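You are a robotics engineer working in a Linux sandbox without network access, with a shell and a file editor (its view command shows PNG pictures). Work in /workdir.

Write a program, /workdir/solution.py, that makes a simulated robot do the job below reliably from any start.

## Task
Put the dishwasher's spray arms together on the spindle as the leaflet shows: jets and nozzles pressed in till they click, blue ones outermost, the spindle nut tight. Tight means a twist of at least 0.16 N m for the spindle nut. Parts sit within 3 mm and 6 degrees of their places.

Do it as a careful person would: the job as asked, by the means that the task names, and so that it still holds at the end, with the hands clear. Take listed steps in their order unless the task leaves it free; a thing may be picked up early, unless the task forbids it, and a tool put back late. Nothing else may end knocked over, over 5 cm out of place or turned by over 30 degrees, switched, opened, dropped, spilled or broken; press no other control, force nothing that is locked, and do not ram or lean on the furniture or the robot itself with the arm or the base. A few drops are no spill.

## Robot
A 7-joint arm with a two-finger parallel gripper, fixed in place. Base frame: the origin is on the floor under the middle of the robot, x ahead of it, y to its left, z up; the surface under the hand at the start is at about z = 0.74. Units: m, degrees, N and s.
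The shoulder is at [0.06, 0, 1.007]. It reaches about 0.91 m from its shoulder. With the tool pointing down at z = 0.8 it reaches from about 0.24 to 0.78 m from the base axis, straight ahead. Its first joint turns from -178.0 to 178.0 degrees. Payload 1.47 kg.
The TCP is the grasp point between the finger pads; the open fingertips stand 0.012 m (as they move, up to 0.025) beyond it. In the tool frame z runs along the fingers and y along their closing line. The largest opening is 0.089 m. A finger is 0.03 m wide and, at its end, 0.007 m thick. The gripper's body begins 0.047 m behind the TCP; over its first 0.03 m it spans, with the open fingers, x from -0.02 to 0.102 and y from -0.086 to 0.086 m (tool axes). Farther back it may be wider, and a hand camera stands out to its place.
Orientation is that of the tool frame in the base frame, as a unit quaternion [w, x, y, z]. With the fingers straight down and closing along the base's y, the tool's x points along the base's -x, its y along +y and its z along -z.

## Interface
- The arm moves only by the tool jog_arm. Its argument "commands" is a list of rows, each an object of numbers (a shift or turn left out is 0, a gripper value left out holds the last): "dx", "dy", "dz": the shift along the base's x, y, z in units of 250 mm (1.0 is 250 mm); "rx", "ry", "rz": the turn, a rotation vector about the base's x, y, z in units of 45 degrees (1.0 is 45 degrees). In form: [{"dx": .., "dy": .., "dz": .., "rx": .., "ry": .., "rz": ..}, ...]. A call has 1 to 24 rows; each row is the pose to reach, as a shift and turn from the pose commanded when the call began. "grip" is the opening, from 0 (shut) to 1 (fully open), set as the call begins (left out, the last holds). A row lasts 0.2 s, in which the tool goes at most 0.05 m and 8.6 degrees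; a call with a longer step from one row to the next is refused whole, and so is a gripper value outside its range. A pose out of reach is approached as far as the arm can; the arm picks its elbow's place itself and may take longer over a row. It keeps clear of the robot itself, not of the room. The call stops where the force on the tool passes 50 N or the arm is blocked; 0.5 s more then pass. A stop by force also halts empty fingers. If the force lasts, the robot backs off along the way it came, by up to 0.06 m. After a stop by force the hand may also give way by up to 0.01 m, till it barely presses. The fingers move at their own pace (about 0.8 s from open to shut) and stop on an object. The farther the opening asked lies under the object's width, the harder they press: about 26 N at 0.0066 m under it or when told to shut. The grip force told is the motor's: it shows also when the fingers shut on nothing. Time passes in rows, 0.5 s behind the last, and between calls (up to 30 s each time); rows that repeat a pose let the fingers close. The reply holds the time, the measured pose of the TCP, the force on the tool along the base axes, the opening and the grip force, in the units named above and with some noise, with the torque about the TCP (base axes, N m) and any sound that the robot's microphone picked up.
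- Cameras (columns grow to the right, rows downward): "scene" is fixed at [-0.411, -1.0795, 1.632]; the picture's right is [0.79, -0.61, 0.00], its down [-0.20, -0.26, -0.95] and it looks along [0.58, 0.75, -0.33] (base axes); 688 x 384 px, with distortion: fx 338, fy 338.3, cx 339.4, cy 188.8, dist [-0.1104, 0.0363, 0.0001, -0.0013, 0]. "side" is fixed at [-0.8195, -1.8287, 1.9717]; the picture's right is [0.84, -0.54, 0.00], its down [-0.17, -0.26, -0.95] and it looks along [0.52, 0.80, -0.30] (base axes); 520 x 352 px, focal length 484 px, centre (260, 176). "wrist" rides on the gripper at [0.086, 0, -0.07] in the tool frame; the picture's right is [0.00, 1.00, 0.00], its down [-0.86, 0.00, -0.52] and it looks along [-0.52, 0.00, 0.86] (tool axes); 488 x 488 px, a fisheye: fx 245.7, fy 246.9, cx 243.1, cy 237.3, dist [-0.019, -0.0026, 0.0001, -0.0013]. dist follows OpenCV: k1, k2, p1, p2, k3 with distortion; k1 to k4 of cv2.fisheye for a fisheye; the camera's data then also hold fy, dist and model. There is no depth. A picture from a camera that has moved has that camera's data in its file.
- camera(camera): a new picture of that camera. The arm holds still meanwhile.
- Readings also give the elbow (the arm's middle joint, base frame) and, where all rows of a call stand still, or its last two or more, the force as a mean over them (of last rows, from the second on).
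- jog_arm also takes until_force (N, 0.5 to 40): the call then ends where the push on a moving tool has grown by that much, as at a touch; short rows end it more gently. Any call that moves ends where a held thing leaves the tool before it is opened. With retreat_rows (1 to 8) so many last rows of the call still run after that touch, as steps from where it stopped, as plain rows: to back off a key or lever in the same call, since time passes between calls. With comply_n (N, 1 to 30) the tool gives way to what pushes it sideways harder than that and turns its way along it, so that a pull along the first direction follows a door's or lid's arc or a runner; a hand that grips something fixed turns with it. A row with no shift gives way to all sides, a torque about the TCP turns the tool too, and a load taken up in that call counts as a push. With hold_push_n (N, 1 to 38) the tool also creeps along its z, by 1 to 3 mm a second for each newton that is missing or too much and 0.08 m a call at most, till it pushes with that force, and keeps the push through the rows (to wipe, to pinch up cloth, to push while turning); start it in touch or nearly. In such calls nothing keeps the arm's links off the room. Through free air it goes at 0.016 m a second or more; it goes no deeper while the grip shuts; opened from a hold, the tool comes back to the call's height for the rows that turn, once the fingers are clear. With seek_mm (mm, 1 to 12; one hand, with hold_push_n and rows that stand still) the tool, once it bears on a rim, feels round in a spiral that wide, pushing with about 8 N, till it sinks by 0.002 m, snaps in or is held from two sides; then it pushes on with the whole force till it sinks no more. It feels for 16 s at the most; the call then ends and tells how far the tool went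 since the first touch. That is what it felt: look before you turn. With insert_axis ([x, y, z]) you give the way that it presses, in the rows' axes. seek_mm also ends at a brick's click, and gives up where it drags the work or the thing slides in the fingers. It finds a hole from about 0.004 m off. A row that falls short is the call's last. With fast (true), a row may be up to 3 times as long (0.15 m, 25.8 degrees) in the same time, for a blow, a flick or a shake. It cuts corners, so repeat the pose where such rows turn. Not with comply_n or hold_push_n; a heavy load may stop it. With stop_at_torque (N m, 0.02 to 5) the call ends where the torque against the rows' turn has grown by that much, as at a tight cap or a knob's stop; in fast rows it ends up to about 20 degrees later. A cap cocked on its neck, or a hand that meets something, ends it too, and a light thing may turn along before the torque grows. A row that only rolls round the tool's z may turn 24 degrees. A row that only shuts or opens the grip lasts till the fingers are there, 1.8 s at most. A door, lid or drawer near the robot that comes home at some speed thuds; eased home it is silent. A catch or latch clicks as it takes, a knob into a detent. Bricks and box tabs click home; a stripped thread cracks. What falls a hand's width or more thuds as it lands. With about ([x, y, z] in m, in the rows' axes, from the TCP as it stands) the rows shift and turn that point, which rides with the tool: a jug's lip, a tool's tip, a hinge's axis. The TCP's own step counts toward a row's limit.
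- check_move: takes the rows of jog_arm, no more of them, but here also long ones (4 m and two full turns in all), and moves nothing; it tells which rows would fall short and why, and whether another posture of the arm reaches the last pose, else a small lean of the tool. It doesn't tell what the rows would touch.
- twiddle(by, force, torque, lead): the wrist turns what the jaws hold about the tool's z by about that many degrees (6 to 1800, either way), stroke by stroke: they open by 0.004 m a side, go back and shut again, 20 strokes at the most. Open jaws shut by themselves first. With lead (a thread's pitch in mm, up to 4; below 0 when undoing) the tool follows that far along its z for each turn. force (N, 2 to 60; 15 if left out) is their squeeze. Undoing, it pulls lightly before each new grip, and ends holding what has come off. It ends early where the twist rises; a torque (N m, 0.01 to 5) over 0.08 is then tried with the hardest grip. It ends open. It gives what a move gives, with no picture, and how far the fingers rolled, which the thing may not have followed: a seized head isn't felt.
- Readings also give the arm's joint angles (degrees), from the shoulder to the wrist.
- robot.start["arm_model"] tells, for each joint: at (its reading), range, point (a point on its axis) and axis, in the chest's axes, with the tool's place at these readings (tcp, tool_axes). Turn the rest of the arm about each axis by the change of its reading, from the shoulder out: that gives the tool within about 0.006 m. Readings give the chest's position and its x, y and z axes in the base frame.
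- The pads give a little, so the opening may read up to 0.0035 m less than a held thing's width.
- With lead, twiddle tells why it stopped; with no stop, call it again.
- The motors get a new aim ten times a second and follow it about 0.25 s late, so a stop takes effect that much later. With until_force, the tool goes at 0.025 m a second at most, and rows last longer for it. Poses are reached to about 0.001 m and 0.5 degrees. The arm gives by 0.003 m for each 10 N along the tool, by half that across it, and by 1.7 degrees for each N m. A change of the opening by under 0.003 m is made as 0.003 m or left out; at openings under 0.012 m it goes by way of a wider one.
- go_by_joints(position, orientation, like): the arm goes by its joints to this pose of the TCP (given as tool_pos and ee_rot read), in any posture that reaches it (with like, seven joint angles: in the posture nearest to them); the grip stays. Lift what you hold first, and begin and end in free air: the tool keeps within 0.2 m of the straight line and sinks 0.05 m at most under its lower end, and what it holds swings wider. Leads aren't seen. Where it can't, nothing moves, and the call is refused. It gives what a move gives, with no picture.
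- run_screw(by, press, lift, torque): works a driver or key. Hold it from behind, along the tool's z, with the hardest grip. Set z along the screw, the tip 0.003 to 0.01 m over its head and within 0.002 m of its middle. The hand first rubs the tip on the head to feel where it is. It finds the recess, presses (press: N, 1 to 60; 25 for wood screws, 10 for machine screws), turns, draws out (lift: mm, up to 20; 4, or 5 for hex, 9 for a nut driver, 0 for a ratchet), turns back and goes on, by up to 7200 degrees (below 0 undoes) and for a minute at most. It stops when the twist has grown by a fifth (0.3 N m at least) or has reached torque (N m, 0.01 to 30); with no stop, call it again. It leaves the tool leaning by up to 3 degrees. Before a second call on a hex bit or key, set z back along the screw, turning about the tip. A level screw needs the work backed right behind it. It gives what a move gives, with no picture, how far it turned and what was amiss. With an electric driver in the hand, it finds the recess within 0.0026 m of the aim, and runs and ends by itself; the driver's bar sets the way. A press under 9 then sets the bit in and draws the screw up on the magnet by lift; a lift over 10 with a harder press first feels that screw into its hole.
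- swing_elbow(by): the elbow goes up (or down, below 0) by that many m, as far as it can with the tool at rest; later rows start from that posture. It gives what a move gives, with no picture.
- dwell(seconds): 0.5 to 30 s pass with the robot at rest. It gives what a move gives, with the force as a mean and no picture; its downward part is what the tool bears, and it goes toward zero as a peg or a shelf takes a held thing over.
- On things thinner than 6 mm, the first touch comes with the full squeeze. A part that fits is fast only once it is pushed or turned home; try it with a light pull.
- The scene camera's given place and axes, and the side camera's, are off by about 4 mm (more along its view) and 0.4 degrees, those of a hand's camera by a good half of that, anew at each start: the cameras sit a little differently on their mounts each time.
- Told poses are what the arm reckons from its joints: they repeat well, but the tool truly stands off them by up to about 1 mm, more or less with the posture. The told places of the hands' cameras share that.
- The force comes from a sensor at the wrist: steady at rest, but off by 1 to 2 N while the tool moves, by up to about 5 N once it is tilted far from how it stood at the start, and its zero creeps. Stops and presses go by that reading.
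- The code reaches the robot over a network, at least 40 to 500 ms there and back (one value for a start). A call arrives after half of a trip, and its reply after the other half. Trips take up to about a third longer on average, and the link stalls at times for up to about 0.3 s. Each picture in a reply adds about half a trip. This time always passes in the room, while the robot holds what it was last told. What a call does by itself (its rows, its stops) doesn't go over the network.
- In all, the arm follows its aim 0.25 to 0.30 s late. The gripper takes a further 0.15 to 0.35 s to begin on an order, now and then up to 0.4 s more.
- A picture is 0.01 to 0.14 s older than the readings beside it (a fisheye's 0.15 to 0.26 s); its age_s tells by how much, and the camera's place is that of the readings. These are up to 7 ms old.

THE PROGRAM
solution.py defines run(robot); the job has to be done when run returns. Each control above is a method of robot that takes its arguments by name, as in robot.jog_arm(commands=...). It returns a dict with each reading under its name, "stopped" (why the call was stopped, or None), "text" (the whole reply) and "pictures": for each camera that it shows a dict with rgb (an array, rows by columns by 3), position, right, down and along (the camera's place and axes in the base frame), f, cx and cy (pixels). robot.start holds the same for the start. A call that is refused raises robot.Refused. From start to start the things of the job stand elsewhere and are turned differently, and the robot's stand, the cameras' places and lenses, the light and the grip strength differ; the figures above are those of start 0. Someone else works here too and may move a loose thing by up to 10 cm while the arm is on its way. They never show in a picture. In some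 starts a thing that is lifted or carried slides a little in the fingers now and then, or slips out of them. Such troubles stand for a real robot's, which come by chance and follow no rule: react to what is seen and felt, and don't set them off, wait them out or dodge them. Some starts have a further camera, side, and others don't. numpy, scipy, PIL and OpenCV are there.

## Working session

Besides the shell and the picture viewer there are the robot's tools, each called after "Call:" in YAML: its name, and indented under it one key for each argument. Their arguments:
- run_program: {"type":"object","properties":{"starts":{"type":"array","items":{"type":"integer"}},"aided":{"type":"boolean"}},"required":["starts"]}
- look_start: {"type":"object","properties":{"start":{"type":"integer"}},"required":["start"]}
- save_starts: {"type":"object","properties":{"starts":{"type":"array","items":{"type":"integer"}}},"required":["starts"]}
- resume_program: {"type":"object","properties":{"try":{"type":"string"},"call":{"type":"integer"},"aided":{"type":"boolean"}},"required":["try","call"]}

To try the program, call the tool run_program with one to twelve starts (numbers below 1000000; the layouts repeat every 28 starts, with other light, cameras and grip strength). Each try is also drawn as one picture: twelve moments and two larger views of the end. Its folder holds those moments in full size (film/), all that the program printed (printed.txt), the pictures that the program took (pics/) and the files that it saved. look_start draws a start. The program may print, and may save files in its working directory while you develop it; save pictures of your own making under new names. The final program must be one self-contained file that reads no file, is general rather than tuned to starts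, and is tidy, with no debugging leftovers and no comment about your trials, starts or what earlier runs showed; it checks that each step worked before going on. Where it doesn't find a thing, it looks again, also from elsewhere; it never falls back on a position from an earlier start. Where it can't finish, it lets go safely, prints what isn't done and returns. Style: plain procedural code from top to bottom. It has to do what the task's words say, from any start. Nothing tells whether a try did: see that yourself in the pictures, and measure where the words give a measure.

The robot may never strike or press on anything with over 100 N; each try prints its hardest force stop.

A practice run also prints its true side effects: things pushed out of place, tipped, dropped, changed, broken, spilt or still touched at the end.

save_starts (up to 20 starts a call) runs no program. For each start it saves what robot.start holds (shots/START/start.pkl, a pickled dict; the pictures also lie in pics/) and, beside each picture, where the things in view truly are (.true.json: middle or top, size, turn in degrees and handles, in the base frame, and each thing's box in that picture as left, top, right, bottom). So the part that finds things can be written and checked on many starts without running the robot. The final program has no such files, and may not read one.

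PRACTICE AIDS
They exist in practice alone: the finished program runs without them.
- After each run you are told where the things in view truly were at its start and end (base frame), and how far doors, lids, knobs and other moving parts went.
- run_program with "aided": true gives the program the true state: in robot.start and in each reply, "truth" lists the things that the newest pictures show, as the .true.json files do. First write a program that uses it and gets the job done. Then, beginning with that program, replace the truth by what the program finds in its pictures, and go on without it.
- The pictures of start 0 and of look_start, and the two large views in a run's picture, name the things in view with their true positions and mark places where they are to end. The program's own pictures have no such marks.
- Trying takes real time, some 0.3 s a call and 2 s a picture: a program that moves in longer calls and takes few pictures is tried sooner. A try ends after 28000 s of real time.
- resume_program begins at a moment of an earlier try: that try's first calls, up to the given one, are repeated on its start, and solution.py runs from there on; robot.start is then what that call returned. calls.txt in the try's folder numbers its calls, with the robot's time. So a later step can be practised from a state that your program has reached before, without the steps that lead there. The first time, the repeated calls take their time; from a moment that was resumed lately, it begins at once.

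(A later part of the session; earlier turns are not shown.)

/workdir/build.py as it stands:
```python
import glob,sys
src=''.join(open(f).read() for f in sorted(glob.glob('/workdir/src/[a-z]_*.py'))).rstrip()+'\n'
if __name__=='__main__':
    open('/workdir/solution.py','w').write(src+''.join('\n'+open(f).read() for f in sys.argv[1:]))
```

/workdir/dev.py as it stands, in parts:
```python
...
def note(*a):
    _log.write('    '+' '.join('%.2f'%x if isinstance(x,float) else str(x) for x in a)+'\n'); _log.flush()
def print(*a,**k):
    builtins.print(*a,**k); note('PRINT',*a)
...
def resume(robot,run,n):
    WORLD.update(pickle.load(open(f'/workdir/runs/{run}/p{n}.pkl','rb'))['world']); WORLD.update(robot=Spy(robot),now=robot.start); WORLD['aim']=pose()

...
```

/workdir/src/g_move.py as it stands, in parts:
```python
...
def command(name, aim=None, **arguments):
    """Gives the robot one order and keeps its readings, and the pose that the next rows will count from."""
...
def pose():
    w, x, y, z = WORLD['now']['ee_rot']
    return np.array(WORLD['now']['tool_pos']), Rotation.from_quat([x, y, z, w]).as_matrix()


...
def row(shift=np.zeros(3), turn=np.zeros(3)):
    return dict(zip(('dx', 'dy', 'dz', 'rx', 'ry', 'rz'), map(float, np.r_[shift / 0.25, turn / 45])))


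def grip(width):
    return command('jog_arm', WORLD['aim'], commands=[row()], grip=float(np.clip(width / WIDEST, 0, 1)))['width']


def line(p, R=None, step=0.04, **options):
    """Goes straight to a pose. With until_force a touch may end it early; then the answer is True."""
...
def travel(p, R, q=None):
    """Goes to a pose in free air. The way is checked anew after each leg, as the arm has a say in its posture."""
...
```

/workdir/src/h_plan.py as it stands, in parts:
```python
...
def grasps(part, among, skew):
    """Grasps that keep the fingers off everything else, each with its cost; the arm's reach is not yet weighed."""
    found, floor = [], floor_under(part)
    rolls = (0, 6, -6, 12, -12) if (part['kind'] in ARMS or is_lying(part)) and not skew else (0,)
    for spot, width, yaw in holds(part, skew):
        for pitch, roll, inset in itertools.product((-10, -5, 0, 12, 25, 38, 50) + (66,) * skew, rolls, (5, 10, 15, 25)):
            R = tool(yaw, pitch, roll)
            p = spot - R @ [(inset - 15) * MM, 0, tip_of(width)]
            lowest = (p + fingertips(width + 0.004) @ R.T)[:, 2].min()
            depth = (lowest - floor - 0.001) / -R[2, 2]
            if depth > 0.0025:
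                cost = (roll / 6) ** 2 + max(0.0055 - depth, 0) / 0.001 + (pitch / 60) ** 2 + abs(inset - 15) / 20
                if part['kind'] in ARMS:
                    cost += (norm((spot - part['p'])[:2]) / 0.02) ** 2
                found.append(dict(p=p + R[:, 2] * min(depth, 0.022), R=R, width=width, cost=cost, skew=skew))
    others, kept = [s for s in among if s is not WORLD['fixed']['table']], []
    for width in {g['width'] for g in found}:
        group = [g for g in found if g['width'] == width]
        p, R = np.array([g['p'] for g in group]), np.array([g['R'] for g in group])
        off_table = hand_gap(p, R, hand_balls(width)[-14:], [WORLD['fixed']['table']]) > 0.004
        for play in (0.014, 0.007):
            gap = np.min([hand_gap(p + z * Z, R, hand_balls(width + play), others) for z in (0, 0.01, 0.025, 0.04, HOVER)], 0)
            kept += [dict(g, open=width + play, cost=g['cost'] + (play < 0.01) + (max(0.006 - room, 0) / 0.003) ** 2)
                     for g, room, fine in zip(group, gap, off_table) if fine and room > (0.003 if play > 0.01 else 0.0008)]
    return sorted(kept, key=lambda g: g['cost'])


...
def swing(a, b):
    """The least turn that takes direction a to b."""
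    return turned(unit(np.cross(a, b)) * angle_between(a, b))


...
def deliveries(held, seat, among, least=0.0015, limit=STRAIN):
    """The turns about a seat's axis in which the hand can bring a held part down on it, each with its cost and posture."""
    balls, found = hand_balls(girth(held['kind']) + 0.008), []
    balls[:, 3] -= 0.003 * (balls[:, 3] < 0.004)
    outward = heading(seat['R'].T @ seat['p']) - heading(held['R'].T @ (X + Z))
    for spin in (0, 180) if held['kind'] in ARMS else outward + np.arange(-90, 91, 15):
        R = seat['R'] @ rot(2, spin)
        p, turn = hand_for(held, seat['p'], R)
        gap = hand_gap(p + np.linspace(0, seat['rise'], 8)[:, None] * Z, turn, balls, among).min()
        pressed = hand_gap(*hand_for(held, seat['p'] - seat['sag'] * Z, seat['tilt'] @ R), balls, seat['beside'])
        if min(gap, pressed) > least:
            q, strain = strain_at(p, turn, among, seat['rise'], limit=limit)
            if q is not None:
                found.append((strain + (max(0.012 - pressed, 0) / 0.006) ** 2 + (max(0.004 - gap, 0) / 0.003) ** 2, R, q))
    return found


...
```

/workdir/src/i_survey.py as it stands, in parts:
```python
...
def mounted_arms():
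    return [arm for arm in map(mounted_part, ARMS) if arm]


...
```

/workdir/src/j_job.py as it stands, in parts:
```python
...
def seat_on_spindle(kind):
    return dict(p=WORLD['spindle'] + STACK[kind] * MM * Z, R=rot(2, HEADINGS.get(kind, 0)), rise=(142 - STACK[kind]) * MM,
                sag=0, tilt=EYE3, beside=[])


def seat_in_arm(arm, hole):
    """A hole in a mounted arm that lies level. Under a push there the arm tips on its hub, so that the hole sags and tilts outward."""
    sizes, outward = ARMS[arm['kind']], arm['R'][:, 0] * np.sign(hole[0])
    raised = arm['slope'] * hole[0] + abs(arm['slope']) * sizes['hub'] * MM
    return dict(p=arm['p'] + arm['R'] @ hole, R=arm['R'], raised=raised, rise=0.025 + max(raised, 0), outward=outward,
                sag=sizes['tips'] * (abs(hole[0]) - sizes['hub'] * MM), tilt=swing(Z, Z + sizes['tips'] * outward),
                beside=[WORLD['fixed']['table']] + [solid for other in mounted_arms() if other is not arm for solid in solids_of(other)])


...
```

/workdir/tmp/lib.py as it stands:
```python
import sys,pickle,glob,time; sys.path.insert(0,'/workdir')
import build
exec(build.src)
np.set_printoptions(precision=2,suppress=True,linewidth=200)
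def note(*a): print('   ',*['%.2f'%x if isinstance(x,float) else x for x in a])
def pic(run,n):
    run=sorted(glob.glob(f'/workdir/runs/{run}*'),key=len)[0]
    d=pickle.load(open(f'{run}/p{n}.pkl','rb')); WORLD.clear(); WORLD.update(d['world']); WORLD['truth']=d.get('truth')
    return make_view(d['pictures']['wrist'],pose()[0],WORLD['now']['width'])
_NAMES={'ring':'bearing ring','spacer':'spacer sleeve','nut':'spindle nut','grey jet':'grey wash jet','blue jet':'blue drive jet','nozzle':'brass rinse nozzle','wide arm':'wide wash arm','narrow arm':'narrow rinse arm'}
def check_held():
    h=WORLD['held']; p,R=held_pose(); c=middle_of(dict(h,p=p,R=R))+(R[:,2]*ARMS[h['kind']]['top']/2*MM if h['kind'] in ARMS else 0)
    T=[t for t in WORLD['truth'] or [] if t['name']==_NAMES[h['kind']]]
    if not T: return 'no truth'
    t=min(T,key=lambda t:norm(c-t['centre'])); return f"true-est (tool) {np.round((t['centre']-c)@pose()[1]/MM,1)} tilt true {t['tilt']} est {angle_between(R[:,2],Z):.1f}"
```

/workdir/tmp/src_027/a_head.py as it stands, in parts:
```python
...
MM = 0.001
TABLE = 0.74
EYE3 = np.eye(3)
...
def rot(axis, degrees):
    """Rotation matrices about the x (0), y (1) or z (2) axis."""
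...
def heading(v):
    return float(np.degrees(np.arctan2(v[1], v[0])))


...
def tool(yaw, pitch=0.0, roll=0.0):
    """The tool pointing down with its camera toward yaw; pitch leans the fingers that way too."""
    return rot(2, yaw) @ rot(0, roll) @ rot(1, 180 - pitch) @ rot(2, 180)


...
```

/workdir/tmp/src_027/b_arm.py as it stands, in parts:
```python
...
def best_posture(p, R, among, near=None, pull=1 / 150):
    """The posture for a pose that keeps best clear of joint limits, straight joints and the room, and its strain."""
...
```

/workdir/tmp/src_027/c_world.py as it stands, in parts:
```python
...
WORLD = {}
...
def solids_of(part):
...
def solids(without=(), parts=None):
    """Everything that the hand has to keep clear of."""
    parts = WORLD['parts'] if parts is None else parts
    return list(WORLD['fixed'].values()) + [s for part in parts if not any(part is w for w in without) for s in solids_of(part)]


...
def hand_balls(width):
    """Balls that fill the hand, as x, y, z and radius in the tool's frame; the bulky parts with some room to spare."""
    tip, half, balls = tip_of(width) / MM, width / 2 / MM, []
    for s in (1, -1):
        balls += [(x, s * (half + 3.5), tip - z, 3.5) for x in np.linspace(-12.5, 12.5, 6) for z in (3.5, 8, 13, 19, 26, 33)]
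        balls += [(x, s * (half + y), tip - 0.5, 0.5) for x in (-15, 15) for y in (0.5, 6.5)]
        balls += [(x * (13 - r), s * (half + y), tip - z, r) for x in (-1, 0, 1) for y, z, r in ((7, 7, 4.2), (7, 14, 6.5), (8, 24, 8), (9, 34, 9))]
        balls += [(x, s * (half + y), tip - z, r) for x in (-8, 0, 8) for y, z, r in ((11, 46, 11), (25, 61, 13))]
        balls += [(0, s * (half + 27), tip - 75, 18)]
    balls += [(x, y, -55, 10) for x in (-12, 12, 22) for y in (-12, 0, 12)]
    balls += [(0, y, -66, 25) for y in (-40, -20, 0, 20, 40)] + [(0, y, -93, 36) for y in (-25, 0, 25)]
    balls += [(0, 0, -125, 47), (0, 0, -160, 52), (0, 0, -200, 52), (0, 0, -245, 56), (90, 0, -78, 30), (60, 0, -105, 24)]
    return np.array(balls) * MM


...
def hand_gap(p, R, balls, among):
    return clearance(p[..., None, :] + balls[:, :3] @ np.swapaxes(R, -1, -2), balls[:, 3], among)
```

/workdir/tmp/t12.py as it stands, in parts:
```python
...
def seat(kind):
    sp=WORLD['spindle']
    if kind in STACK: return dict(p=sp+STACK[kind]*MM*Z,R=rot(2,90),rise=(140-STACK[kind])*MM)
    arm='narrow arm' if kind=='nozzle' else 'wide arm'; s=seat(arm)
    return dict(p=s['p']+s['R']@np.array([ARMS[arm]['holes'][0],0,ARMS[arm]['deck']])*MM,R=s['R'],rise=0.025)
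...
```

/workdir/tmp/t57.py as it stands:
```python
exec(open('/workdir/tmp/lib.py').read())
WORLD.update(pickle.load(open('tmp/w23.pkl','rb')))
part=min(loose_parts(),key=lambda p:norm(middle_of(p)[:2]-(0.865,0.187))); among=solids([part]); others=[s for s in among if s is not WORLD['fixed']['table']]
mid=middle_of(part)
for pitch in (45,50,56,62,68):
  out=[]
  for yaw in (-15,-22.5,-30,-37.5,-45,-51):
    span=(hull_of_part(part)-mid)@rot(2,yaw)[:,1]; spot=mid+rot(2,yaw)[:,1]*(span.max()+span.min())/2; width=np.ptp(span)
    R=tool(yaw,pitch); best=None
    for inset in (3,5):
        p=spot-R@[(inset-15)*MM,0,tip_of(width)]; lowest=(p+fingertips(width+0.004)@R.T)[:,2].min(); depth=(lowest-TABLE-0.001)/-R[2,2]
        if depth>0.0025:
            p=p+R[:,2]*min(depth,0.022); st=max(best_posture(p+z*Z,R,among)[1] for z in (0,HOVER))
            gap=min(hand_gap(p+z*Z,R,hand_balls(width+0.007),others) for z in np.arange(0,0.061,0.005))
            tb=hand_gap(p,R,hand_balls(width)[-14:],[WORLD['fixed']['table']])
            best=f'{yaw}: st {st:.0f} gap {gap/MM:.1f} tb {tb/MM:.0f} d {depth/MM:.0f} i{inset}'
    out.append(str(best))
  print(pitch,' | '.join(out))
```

Call:
resume_program:
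  try: "028_start23"
  call: 48
  aided: true

```text
start 23: the program ran to its end; ended at 103 s after 11 calls; force stops 0; side effects: none; picture: runs/029_start23/film.png
truly, at the start (base frame, m): bearing ring middle [0.646, -0.311, 0.745], turned -175.0 degrees; wide wash arm middle [0.433, 0.105, 0.752], turned 3.0 degrees; spacer sleeve middle [0.607, -0.251, 0.752], turned 14.0 degrees; narrow rinse arm middle [0.745, -0.106, 0.749], turned 103.0 degrees; blue drive jet middle [0.593, 0.345, 0.749], turned 175.0 degrees; grey wash jet middle [0.593, -0.115, 0.749], turned 91.0 degrees; grey wash jet middle [0.432, 0.164, 0.749], turned 67.0 degrees; grey wash jet middle [0.542, 0.306, 0.749], turned -111.0 degrees; blue drive jet middle [0.754, 0.124, 0.749], turned 62.0 degrees; brass rinse nozzle middle [0.866, 0.184, 0.747], turned 67.0 degrees; brass rinse nozzle middle [0.709, 0.355, 0.747], turned -69.0 degrees; brass rinse nozzle middle [0.453, 0.212, 0.747], turned -168.0 degrees; brass rinse nozzle middle [0.594, 0.028, 0.747], turned -118.0 degrees; spindle nut middle [0.634, -0.373, 0.749], turned -138.0 degrees
truly, at the end (base frame, m): bearing ring middle [0.651, -0.055, 0.78], turned -109.0 degrees; wide wash arm middle [0.433, 0.105, 0.752], turned 3.0 degrees; spacer sleeve middle [0.607, -0.251, 0.752], turned 14.0 degrees; narrow rinse arm middle [0.745, -0.106, 0.749], turned 103.0 degrees; blue drive jet middle [0.754, 0.124, 0.749], turned 62.0 degrees; brass rinse nozzle middle [0.866, 0.184, 0.747], turned 67.0 degrees; spindle nut middle [0.634, -0.373, 0.749], turned -138.0 degrees; spray arm leaflet middle [0.914, -0.055, 0.873], turned -90.0 degrees; swivel spout middle [0.73, 0.477, 0.755], turned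 -90.0 degrees; red knob middle [0.55, 0.435, 0.754], turned -90.0 degrees; lock collar middle [0.55, 0.515, 0.749], turned -90.0 degrees
free [850.9 192.1 800. ] [-0.2, 0.5, 2.3] [0.13, 0.24, -0.03] chest axes: [[1.0, 0.0, 0.0], [0.0, 1.0, 0.0], [0.0, 0.0, 1.0]]
777 [851.3 192.  777.3] [-0.1, 0.5, 2.5] [0.14, 0.27, -0.04] chest axes: [[1.0, 0.0, 0.0], [0.0, 1.0, 0.0], [0.0, 0.0, 1.0]]
0.774 [851.3 191.9 774.4] [-0.1, 0.4, 2.3] [0.14, 0.25, -0.04]
0.773 [851.4 192.1 773.4] [-0.1, 0.6, 2.2] [0.12, 0.24, -0.05]
0.772 [851.3 192.2 772.5] [-0.2, 0.6, 2.3] [0.12, 0.23, -0.05]
0.771 [851.5 192.  771.9] [0.1, 0.3, 4.5] [0.25, 0.42, -0.02]
0.77 [851.6 192.  771.5] [-0.2, 0.0, 5.8] [0.29, 0.55, -0.01]
0.769 [851.7 192.1 771.4] [-0.6, -0.3, 6.2] [0.28, 0.59, 0.04]
```

```bash
cd /workdir; cat > exp.py <<'E'

def run(robot):
    note('cwd')
    resume(robot,'028_start23',47)
    line(pose()[0]+0.08*Z)
    grip(0)
    others=[s for s in solids() if s is not WORLD['fixed']['table']]
    for pitch,roll in ((90,0),(80,0),(72,0),(85,25),(85,-25)):
        best=None
        for x in np.arange(0.6,0.8,0.02):
          for y in np.arange(-0.42,0.42,0.02):
            for dy in (-30,-15,0,15,30):
              R=tool(np.degrees(np.arctan2(y,x))+dy,pitch)@rot(2,roll); p=np.array([x,y,0.785])
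              g=hand_gap(p-0.03*Z,R,hand_balls(0),others)
              if g>0.012 and (best is None or g>best[0]):
                q,s=best_posture(p,R,solids())
                if s<7: best=(g,p,R,s)
        if not best: print('none',pitch); continue
        g,p,R,s=best; print(pitch,roll,g,p,s)
        travel(p+0.06*Z,R)
        r0=command('dwell',seconds=1)
        line(p-0.03*Z,R,step=0.002,until_force=4)
        z=pose()[0]
        for dz in (0.001,0.002,0.003,0.004,0.005,0.006):
            command('jog_arm',(z-dz*Z,R),commands=[row(z-dz*Z-WORLD['aim'][0])]*4)
            r=WORLD['now']; F=np.array(r['wrist_force'])-r0['wrist_force']; M=np.array(r['moment'])-r0['moment']
            if F[2]>2:
                h=TABLE-r['tool_pos'][2]
                rel=np.array([(h*F[0]-M[1])/F[2],(M[0]+h*F[1])/F[2],h])
                print('  ',np.array(r['tool_pos'])*1e3,F,M,'tool',rel@pose()[1]/MM)
            if F[2]>10: break
        if pitch==90: robot.camera(camera='scene'); robot.camera(camera='side') if 'side' in robot.start['pictures'] else 0
        line(pose()[0]+0.07*Z)
E
python3 build.py dev.py exp.py
```

```text
(no output)
```

Call:
resume_program:
  try: "028_start23"
  call: 48
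  aided: true

```text
start 23: the program crashed; ended at 176 s after 36 calls; force stops 0; side effects: none; picture: runs/030_start23/film.png
truly, at the start (base frame, m): bearing ring middle [0.646, -0.311, 0.745], turned -175.0 degrees; wide wash arm middle [0.433, 0.105, 0.752], turned 3.0 degrees; spacer sleeve middle [0.607, -0.251, 0.752], turned 14.0 degrees; narrow rinse arm middle [0.745, -0.106, 0.749], turned 103.0 degrees; blue drive jet middle [0.593, 0.345, 0.749], turned 175.0 degrees; grey wash jet middle [0.593, -0.115, 0.749], turned 91.0 degrees; grey wash jet middle [0.432, 0.164, 0.749], turned 67.0 degrees; grey wash jet middle [0.542, 0.306, 0.749], turned -111.0 degrees; blue drive jet middle [0.754, 0.124, 0.749], turned 62.0 degrees; brass rinse nozzle middle [0.866, 0.184, 0.747], turned 67.0 degrees; brass rinse nozzle middle [0.709, 0.355, 0.747], turned -69.0 degrees; brass rinse nozzle middle [0.453, 0.212, 0.747], turned -168.0 degrees; brass rinse nozzle middle [0.594, 0.028, 0.747], turned -118.0 degrees; spindle nut middle [0.634, -0.373, 0.749], turned -138.0 degrees
truly, at the end (base frame, m): wide wash arm middle [0.433, 0.105, 0.752], turned 3.0 degrees; spacer sleeve middle [0.607, -0.251, 0.752], turned 14.0 degrees; narrow rinse arm middle [0.745, -0.106, 0.749], turned 103.0 degrees; spindle nut middle [0.634, -0.373, 0.749], turned -138.0 degrees; clear cover middle [0.707, -0.675, 0.755], turned -90.0 degrees; axle rod middle [0.503, -0.685, 0.757], turned -90.0 degrees
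90 0 0.028480975107872494 [ 0.6  -0.42  0.79] 2.570795972094163
   [ 600.1 -420.   795.1] [0.3 0.4 2.5] [ 0.04  0.18 -0.05] tool [-55.41  20.08 -76.12]
   [ 600.7 -420.3  794.9] [-0.2  0.5  4.2] [ 0.07  0.34 -0.05] tool [-55.45  17.19 -76.71]
   [ 600.6 -420.2  795.1] [0.8 0.  4.4] [ 0.04  0.31 -0.03] tool [-55.66  18.7  -78.4 ]
   [ 600.7 -420.3  794.8] [0.4 0.  5.9] [ 0.1   0.44 -0.03] tool [-55.37  10.76 -78.98]
   [ 600.8 -420.3  794.6] [0.3 0.  7.1] [ 0.15  0.54 -0.03] tool [-55.64   6.8  -80.16]
   [ 601.  -420.4  794.4] [-0.2  0.   8.5] [ 0.2   0.66 -0.01] tool [-55.43   3.86 -79.1 ]
80 0 0.028285082533394353 [ 0.6  -0.42  0.79] 2.3664377610095975
   [ 600.4 -420.1  780.2] [ 1.6 -0.9  2.8] [ 0.09  0.15 -0.01] tool [-54.97 -16.61 -78.79]
   [ 600.5 -420.2  779.6] [-0.1  0.1  4.4] [ 0.21  0.36 -0.02] tool [-55.68 -16.72 -83.24]
   [ 600.5 -420.2  779.9] [ 1.1 -0.7  4.5] [0.18 0.32 0.01] tool [-55.72 -16.3  -83.04]
   [ 600.5 -420.2  779.7] [ 1.  -0.7  5.4] [0.22 0.38 0.03] tool [-55.27 -16.95 -79.87]
   [ 600.7 -420.4  779.4] [ 0.5 -0.4  7.3] [0.31 0.57 0.02] tool [-55.65 -14.75 -82.19]
   [ 600.8 -420.5  779.1] [ 0.2 -0.2  8.6] [0.36 0.69 0.04] tool [-55.68 -12.71 -81.73]
72 0 0.0280915669685652 [ 0.6  -0.42  0.79] 2.147342344518322
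Traceback (most recent call last):
  File "solution.py", line 1810, in run
    line(p-0.03*Z,R,step=0.002,until_force=4)
    ~~~~^^^^^^^^^^^^^^^^^^^^^^^^^^^^^^^^^^^^^
  File "solution.py", line 664, in line
    raise Trouble(stopped or 'the arm fell short of its aim')
<run_path>.Trouble: stopped in row 17: the arm was blocked (hand on something outside); the commanded pose is now the measured one
```

```bash
cd /workdir; python3 - <<'E'
s=open('exp.py').read()
s=s.replace("((90,0),(80,0),(72,0),(85,25),(85,-25))","((88,20),(88,40),(88,65),(88,-30),(96,0),(104,0),(96,40))")
s=s.replace("p=np.array([x,y,0.785])","p=np.array([x,y,0.785+max(pitch-90,0)*0.003])")
s=s.replace("        line(p-0.03*Z,R,step=0.002,until_force=4)\n","        try: line(p-0.03*Z,R,step=0.002,until_force=4)\n        except Trouble as t: print(t,pose()[0])\n")
s=s.replace("        if pitch==90: robot.camera(camera='scene'); robot.camera(camera='side') if 'side' in robot.start['pictures'] else 0\n","")
s=s.replace("if F[2]>10: break","if F[2]>6: break")
open('exp.py','w').write(s)
E
python3 build.py dev.py exp.py
```

```text
(no output)
```

Call:
resume_program:
  try: "028_start23"
  call: 48

```text
start 23: the program ran to its end; ended at 280 s after 80 calls; force stops 0; side effects: none; picture: runs/031_start23/film.png
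truly, at the start (base frame, m): bearing ring middle [0.646, -0.311, 0.745], turned -175.0 degrees; wide wash arm middle [0.433, 0.105, 0.752], turned 3.0 degrees; spacer sleeve middle [0.607, -0.251, 0.752], turned 14.0 degrees; narrow rinse arm middle [0.745, -0.106, 0.749], turned 103.0 degrees; blue drive jet middle [0.593, 0.345, 0.749], turned 175.0 degrees; grey wash jet middle [0.593, -0.115, 0.749], turned 91.0 degrees; grey wash jet middle [0.432, 0.164, 0.749], turned 67.0 degrees; grey wash jet middle [0.542, 0.306, 0.749], turned -111.0 degrees; blue drive jet middle [0.754, 0.124, 0.749], turned 62.0 degrees; brass rinse nozzle middle [0.866, 0.184, 0.747], turned 67.0 degrees; brass rinse nozzle middle [0.709, 0.355, 0.747], turned -69.0 degrees; brass rinse nozzle middle [0.453, 0.212, 0.747], turned -168.0 degrees; brass rinse nozzle middle [0.594, 0.028, 0.747], turned -118.0 degrees; spindle nut middle [0.634, -0.373, 0.749], turned -138.0 degrees
truly, at the end (base frame, m): wide wash arm middle [0.433, 0.105, 0.752], turned 3.0 degrees; spacer sleeve middle [0.607, -0.251, 0.752], turned 14.0 degrees; narrow rinse arm middle [0.745, -0.106, 0.749], turned 103.0 degrees; blue drive jet middle [0.754, 0.124, 0.749], turned 62.0 degrees; spindle nut middle [0.634, -0.373, 0.749], turned -138.0 degrees; spray arm leaflet middle [0.914, -0.055, 0.873], turned -90.0 degrees
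04] tool [-55.22  14.61 -77.3 ]
   [ 600.7 -420.   793.2] [-0.6  0.8  4.9] [ 0.21  0.4  -0.02] tool [-55.62  13.85 -79.72]
   [ 600.7 -420.   793.3] [0.1 0.2 6. ] [ 0.22  0.45 -0.03] tool [-55.79  13.48 -80.77]
   [ 600.7 -420.1  792.7] [-1.1  1.3  7.5] [ 0.33  0.64 -0.05] tool [-55.55  14.06 -82.05]
88 40 0.02828806625158482 [ 0.6  -0.18  0.79] 0.07759633712235528
   [ 600.4 -179.1  789.2] [ 1.5 -0.8  2.5] [-0.03  0.15  0.07] tool [-55.59  15.18 -84.42]
   [ 600.7 -179.   789.1] [0.9 0.4 3.9] [ 0.02  0.31 -0.01] tool [-53.88  17.71 -86.27]
   [ 600.9 -179.1  788.8] [0.6 0.5 5.2] [ 0.04  0.43 -0.01] tool [-55.14  15.98 -83.04]
   [ 601.  -179.1  788.5] [0.1 0.5 7. ] [ 0.06  0.62 -0.01] tool [-56.53  14.34 -83.34]
88 65 0.03405202406566166 [ 0.6  -0.18  0.79] 0.07728608814981855
   [ 600.6 -179.7  788.8] [ 1.3 -0.7  2.5] [-0.08  0.07  0.09] tool [-16.77  48.38 -54.27]
   [ 600.9 -179.7  788.4] [-0.5  0.   5.1] [-0.1   0.3   0.03] tool [-15.67  48.9  -54.91]
   [ 600.8 -179.6  788.5] [ 0.2 -0.6  5.4] [-0.13  0.29  0.05] tool [-16.83  48.34 -56.22]
   [ 601.1 -179.7  788.3] [-1.3  0.4  7.6] [-0.12  0.48 -0.01] tool [-16.95  48.44 -55.21]
88 -30 0.026857145435502976 [ 0.6  -0.18  0.79] 1.2821821187803046
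   [ 599.9 -180.2  792.7] [-0.3  0.1  2.4] [-0.07  0.2  -0.02] tool [-54.9  -16.83 -79.71]
   [ 600.1 -180.1  792.3] [-0.6  0.2  4.3] [-0.12  0.37 -0.02] tool [-54.2  -18.14 -81.18]
   [ 600.4 -180.3  792.2] [-1.   0.1  4.9] [-0.14  0.43 -0.01] tool [-53.99 -18.37 -79.34]
   [ 600.6 -180.3  791.8] [-1.4  0.5  6.9] [-0.19  0.61 -0.06] tool [-54.81 -17.23 -80.18]
96 0 0.02971633722698684 [ 0.6  -0.42  0.8 ] 2.8780439824419077
   [ 600.7 -420.5  806.7] [ 0.4 -0.1  2.3] [0.08 0.2  0.02] tool [ -56.1    -1.92 -111.5 ]
   [ 600.6 -420.5  806.7] [ 1.1 -0.6  3.4] [0.11 0.26 0.01] tool [ -55.93   -8.15 -113.2 ]
   [ 600.6 -420.7  806.6] [ 1.2 -0.5  4.5] [0.16 0.38 0.01] tool [ -55.96   -5.66 -116.46]
   [ 600.8 -420.7  806.3] [ 1.3 -0.3  5.7] [ 0.21  0.5  -0.02] tool [ -56.08   -2.83 -115.95]
   [ 601.  -420.8  805.8] [ 1.  -0.1  6.4] [ 0.25  0.6  -0.03] tool [ -55.81   -2.23 -116.79]
104 0 0.04166716275745376 [ 0.6  -0.42  0.83] 2.605594884219935
stopped in row 6: the arm was blocked (hand on something outside); the commanded pose is now the measured one [ 0.6  -0.42  0.84]
96 40 0.032499972814953454 [ 0.6  -0.18  0.8 ] 1.2764033830833814
stopped in row 10: the arm was blocked (hand on something outside); the commanded pose is now the measured one [ 0.6  -0.18  0.82]
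```

```bash
cd /workdir; python3 - <<'E'
import re
def sub(f,a,b):
    s=open(f).read(); assert s.count(a)==1,(f,a,s.count(a)); open(f,'w').write(s.replace(a,b))
sub('src/c_world.py',"""        balls += [(0, s * (half + 27), tip - 75, 18)]
""","""        balls += [(0, s * (half + 27), tip - 75, 18)] + [(x, s * (0.85 * half + 39), tip - 80, 10) for x in (-10, 10)]
        balls += [(-50, s * 12, z, 7) for z in (-83, -97, -111)]
""")
sub('src/c_world.py',"(90, 0, -78, 30), (60, 0, -105, 24)]","(90, 0, -78, 30), (60, 0, -105, 24), (-38, 0, -97, 19)]")
sub('src/h_plan.py',"""        off_table = hand_gap(p, R, hand_balls(width)[-14:], [WORLD['fixed']['table']]) > 0.004
""","""        body = np.array([ball for ball in hand_balls(width) if ball[2] < -0.045])
        off_table = hand_gap(p, R, body, [WORLD['fixed']['table']]) > 0.004
""")
sub('src/h_plan.py',"""    outward = heading(seat['R'].T @ seat['p']) - heading(held['R'].T @ (X + Z))
""","""    below = [solid for solid in among if solid[0][2] + solid[2][2] < seat['p'][2] - 0.016]
    outward = heading(seat['R'].T @ seat['p']) - heading(held['R'].T @ (X + Z))
""")
sub('src/h_plan.py',"balls, seat['beside'])","balls, below)")
sub('src/j_job.py',"""                sag=0, tilt=EYE3, beside=[])""","""                sag=0, tilt=EYE3)""")
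sub('src/j_job.py',"""tilt=swing(Z, Z + sizes['tips'] * outward),
                beside=[WORLD['fixed']['table']] + [solid for other in mounted_arms() if other is not arm for solid in solids_of(other)])""","""tilt=swing(Z, Z + sizes['tips'] * outward))""")
E
sed -i 's/hand_balls(width)\[-14:\]/hand_balls(width)[hand_balls(width)[:,2]<-0.045]/; s/for pitch in (45,50,56,62,68)/for pitch in (45,50,54,57,60)/' tmp/t57.py; python3 tmp/t57.py; cat tmp/t55.py; cat tmp/t51.py
```

```text
45 -15: st 0 gap -5.2 tb 46 d 4 i5 | -22.5: st 0 gap -1.5 tb 46 d 4 i5 | -30: st 2 gap -1.1 tb 46 d 4 i5 | -37.5: st inf gap -0.8 tb 46 d 4 i5 | -45: st inf gap -0.1 tb 46 d 4 i5 | -51: st inf gap 0.6 tb 46 d 4 i5
50 -15: st 0 gap -4.2 tb 37 d 4 i5 | -22.5: st 0 gap -1.0 tb 37 d 4 i5 | -30: st 0 gap -0.3 tb 37 d 4 i5 | -37.5: st inf gap 0.1 tb 37 d 4 i5 | -45: st inf gap 1.0 tb 37 d 4 i5 | -51: st inf gap 1.8 tb 37 d 4 i5
54 -15: st 0 gap -3.4 tb 29 d 4 i5 | -22.5: st 0 gap -0.5 tb 30 d 4 i5 | -30: st 0 gap 0.3 tb 30 d 4 i5 | -37.5: st inf gap 0.9 tb 30 d 4 i5 | -45: st inf gap 1.9 tb 30 d 4 i5 | -51: st inf gap 2.8 tb 30 d 4 i5
57 -15: st 0 gap -2.6 tb 24 d 4 i5 | -22.5: st 0 gap -0.1 tb 24 d 4 i5 | -30: st 0 gap 0.8 tb 24 d 4 i5 | -37.5: st 7 gap 1.5 tb 24 d 4 i5 | -45: st inf gap 2.6 tb 24 d 4 i5 | -51: st inf gap 3.5 tb 24 d 4 i5
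60 -15: st 0 gap -1.9 tb 18 d 4 i5 | -22.5: st 0 gap 0.2 tb 18 d 4 i5 | -30: st 0 gap 1.3 tb 18 d 4 i5 | -37.5: st 6 gap 2.1 tb 18 d 4 i5 | -45: st inf gap 3.0 tb 18 d 4 i5 | -51: st inf gap 4.3 tb 18 d 4 i5
exec(open('/workdir/tmp/lib.py').read())
def note(*a): print(*a)
for run,spot in (('025_start23',(0.865,0.187)),('025_start17',(0.884,0.162)),('025_start25',(0.871,0.286))):
    ns=[l.split()[0] for l in open(f'runs/{run}/log.txt') if 'PIC look<scan' in l][:8]
    views=[pic(run,n) for n in ns]
    WORLD['todo']=[s[0] for s in steps()]; t=time.time(); survey(views); print(time.time()-t,len(loose_parts()))
    part=min(loose_parts(),key=lambda p:norm(middle_of(p)[:2]-spot)); t=time.time(); g=any_grasp(part,solids([part])); print(time.time()-t,g and (g['total'],g['skew'],g['R'][:,2],g['open'],g['width']))
exec(open('/workdir/tmp/lib.py').read())
W=pickle.load(open('tmp/worlds.pkl','rb'))
def note(*a): pass
ks=[int(a) for a in sys.argv[1:]] or list(W)
for k in ks:
    WORLD.clear(); WORLD.update(W[k]); WORLD['failed']=[]
    out=[]
    for part in loose_parts():
        among=solids([part])
        g=plan(part,among)
        if g and g['total']<6: continue
        s=None if g or not is_lying(part) else plan(part,among,skew=True)
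        only=[x for x in WORLD['fixed'].values()]
        a=plan(part,only); b=None if a or not is_lying(part) else plan(part,only,skew=True)
        f=lambda g:'-' if not g else '%.1f'%g['total']
        print(k,part['kind'],(middle_of(part)/MM).round(),'axis %.0f'%heading(part['R'][:,2]),'Rz %.1f'%part['R'][2,2],'m %.2f'%part.get('merit',0),'plan',f(g),'skew',f(s),'| fixed only',f(a),f(b),flush=True)
```

```bash
cd /workdir; sed -i 's/+ (66,) \* skew/+ (60,) * skew/' src/h_plan.py; timeout 550 python3 tmp/t55.py
```

```text
locate rack 0.9381852149963379
locate foot 0.7141701579093933
locate wide arm 0.8185064792633057
locate narrow arm 0.766272783279419
leaflet 0.9747474747474747 [ 0.82 -0.05  0.74]
8.93698239326477 15
1.2861666679382324 (np.float64(6.9411933476460606), True, array([ 0.75, -0.43, -0.5 ]), np.float64(0.026), np.float64(0.019))
locate rack 0.9357692003250122
locate foot 0.7114462852478027
locate wide arm 0.75173020362854
locate narrow arm 0.7532166242599487
leaflet 0.9054726368159204 [ 0.82 -0.1   0.74]
11.449809789657593 15
2.3259482383728027 (np.float64(3.0186604718180257), True, array([ 0.74, -0.2 , -0.64]), np.float64(0.039), np.float64(0.025))
locate rack 0.9159658551216125
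locate foot 0.7471967339515686
locate wide arm 0.8387253284454346
locate narrow arm 0.8188802003860474
leaflet 0.8105263157894737 [ 0.82 -0.05  0.74]
12.42139744758606 15
2.5197837352752686 (np.float64(4.948083040008909), True, array([ 0.77,  0.  , -0.64]), np.float64(0.039), np.float64(0.025))
```

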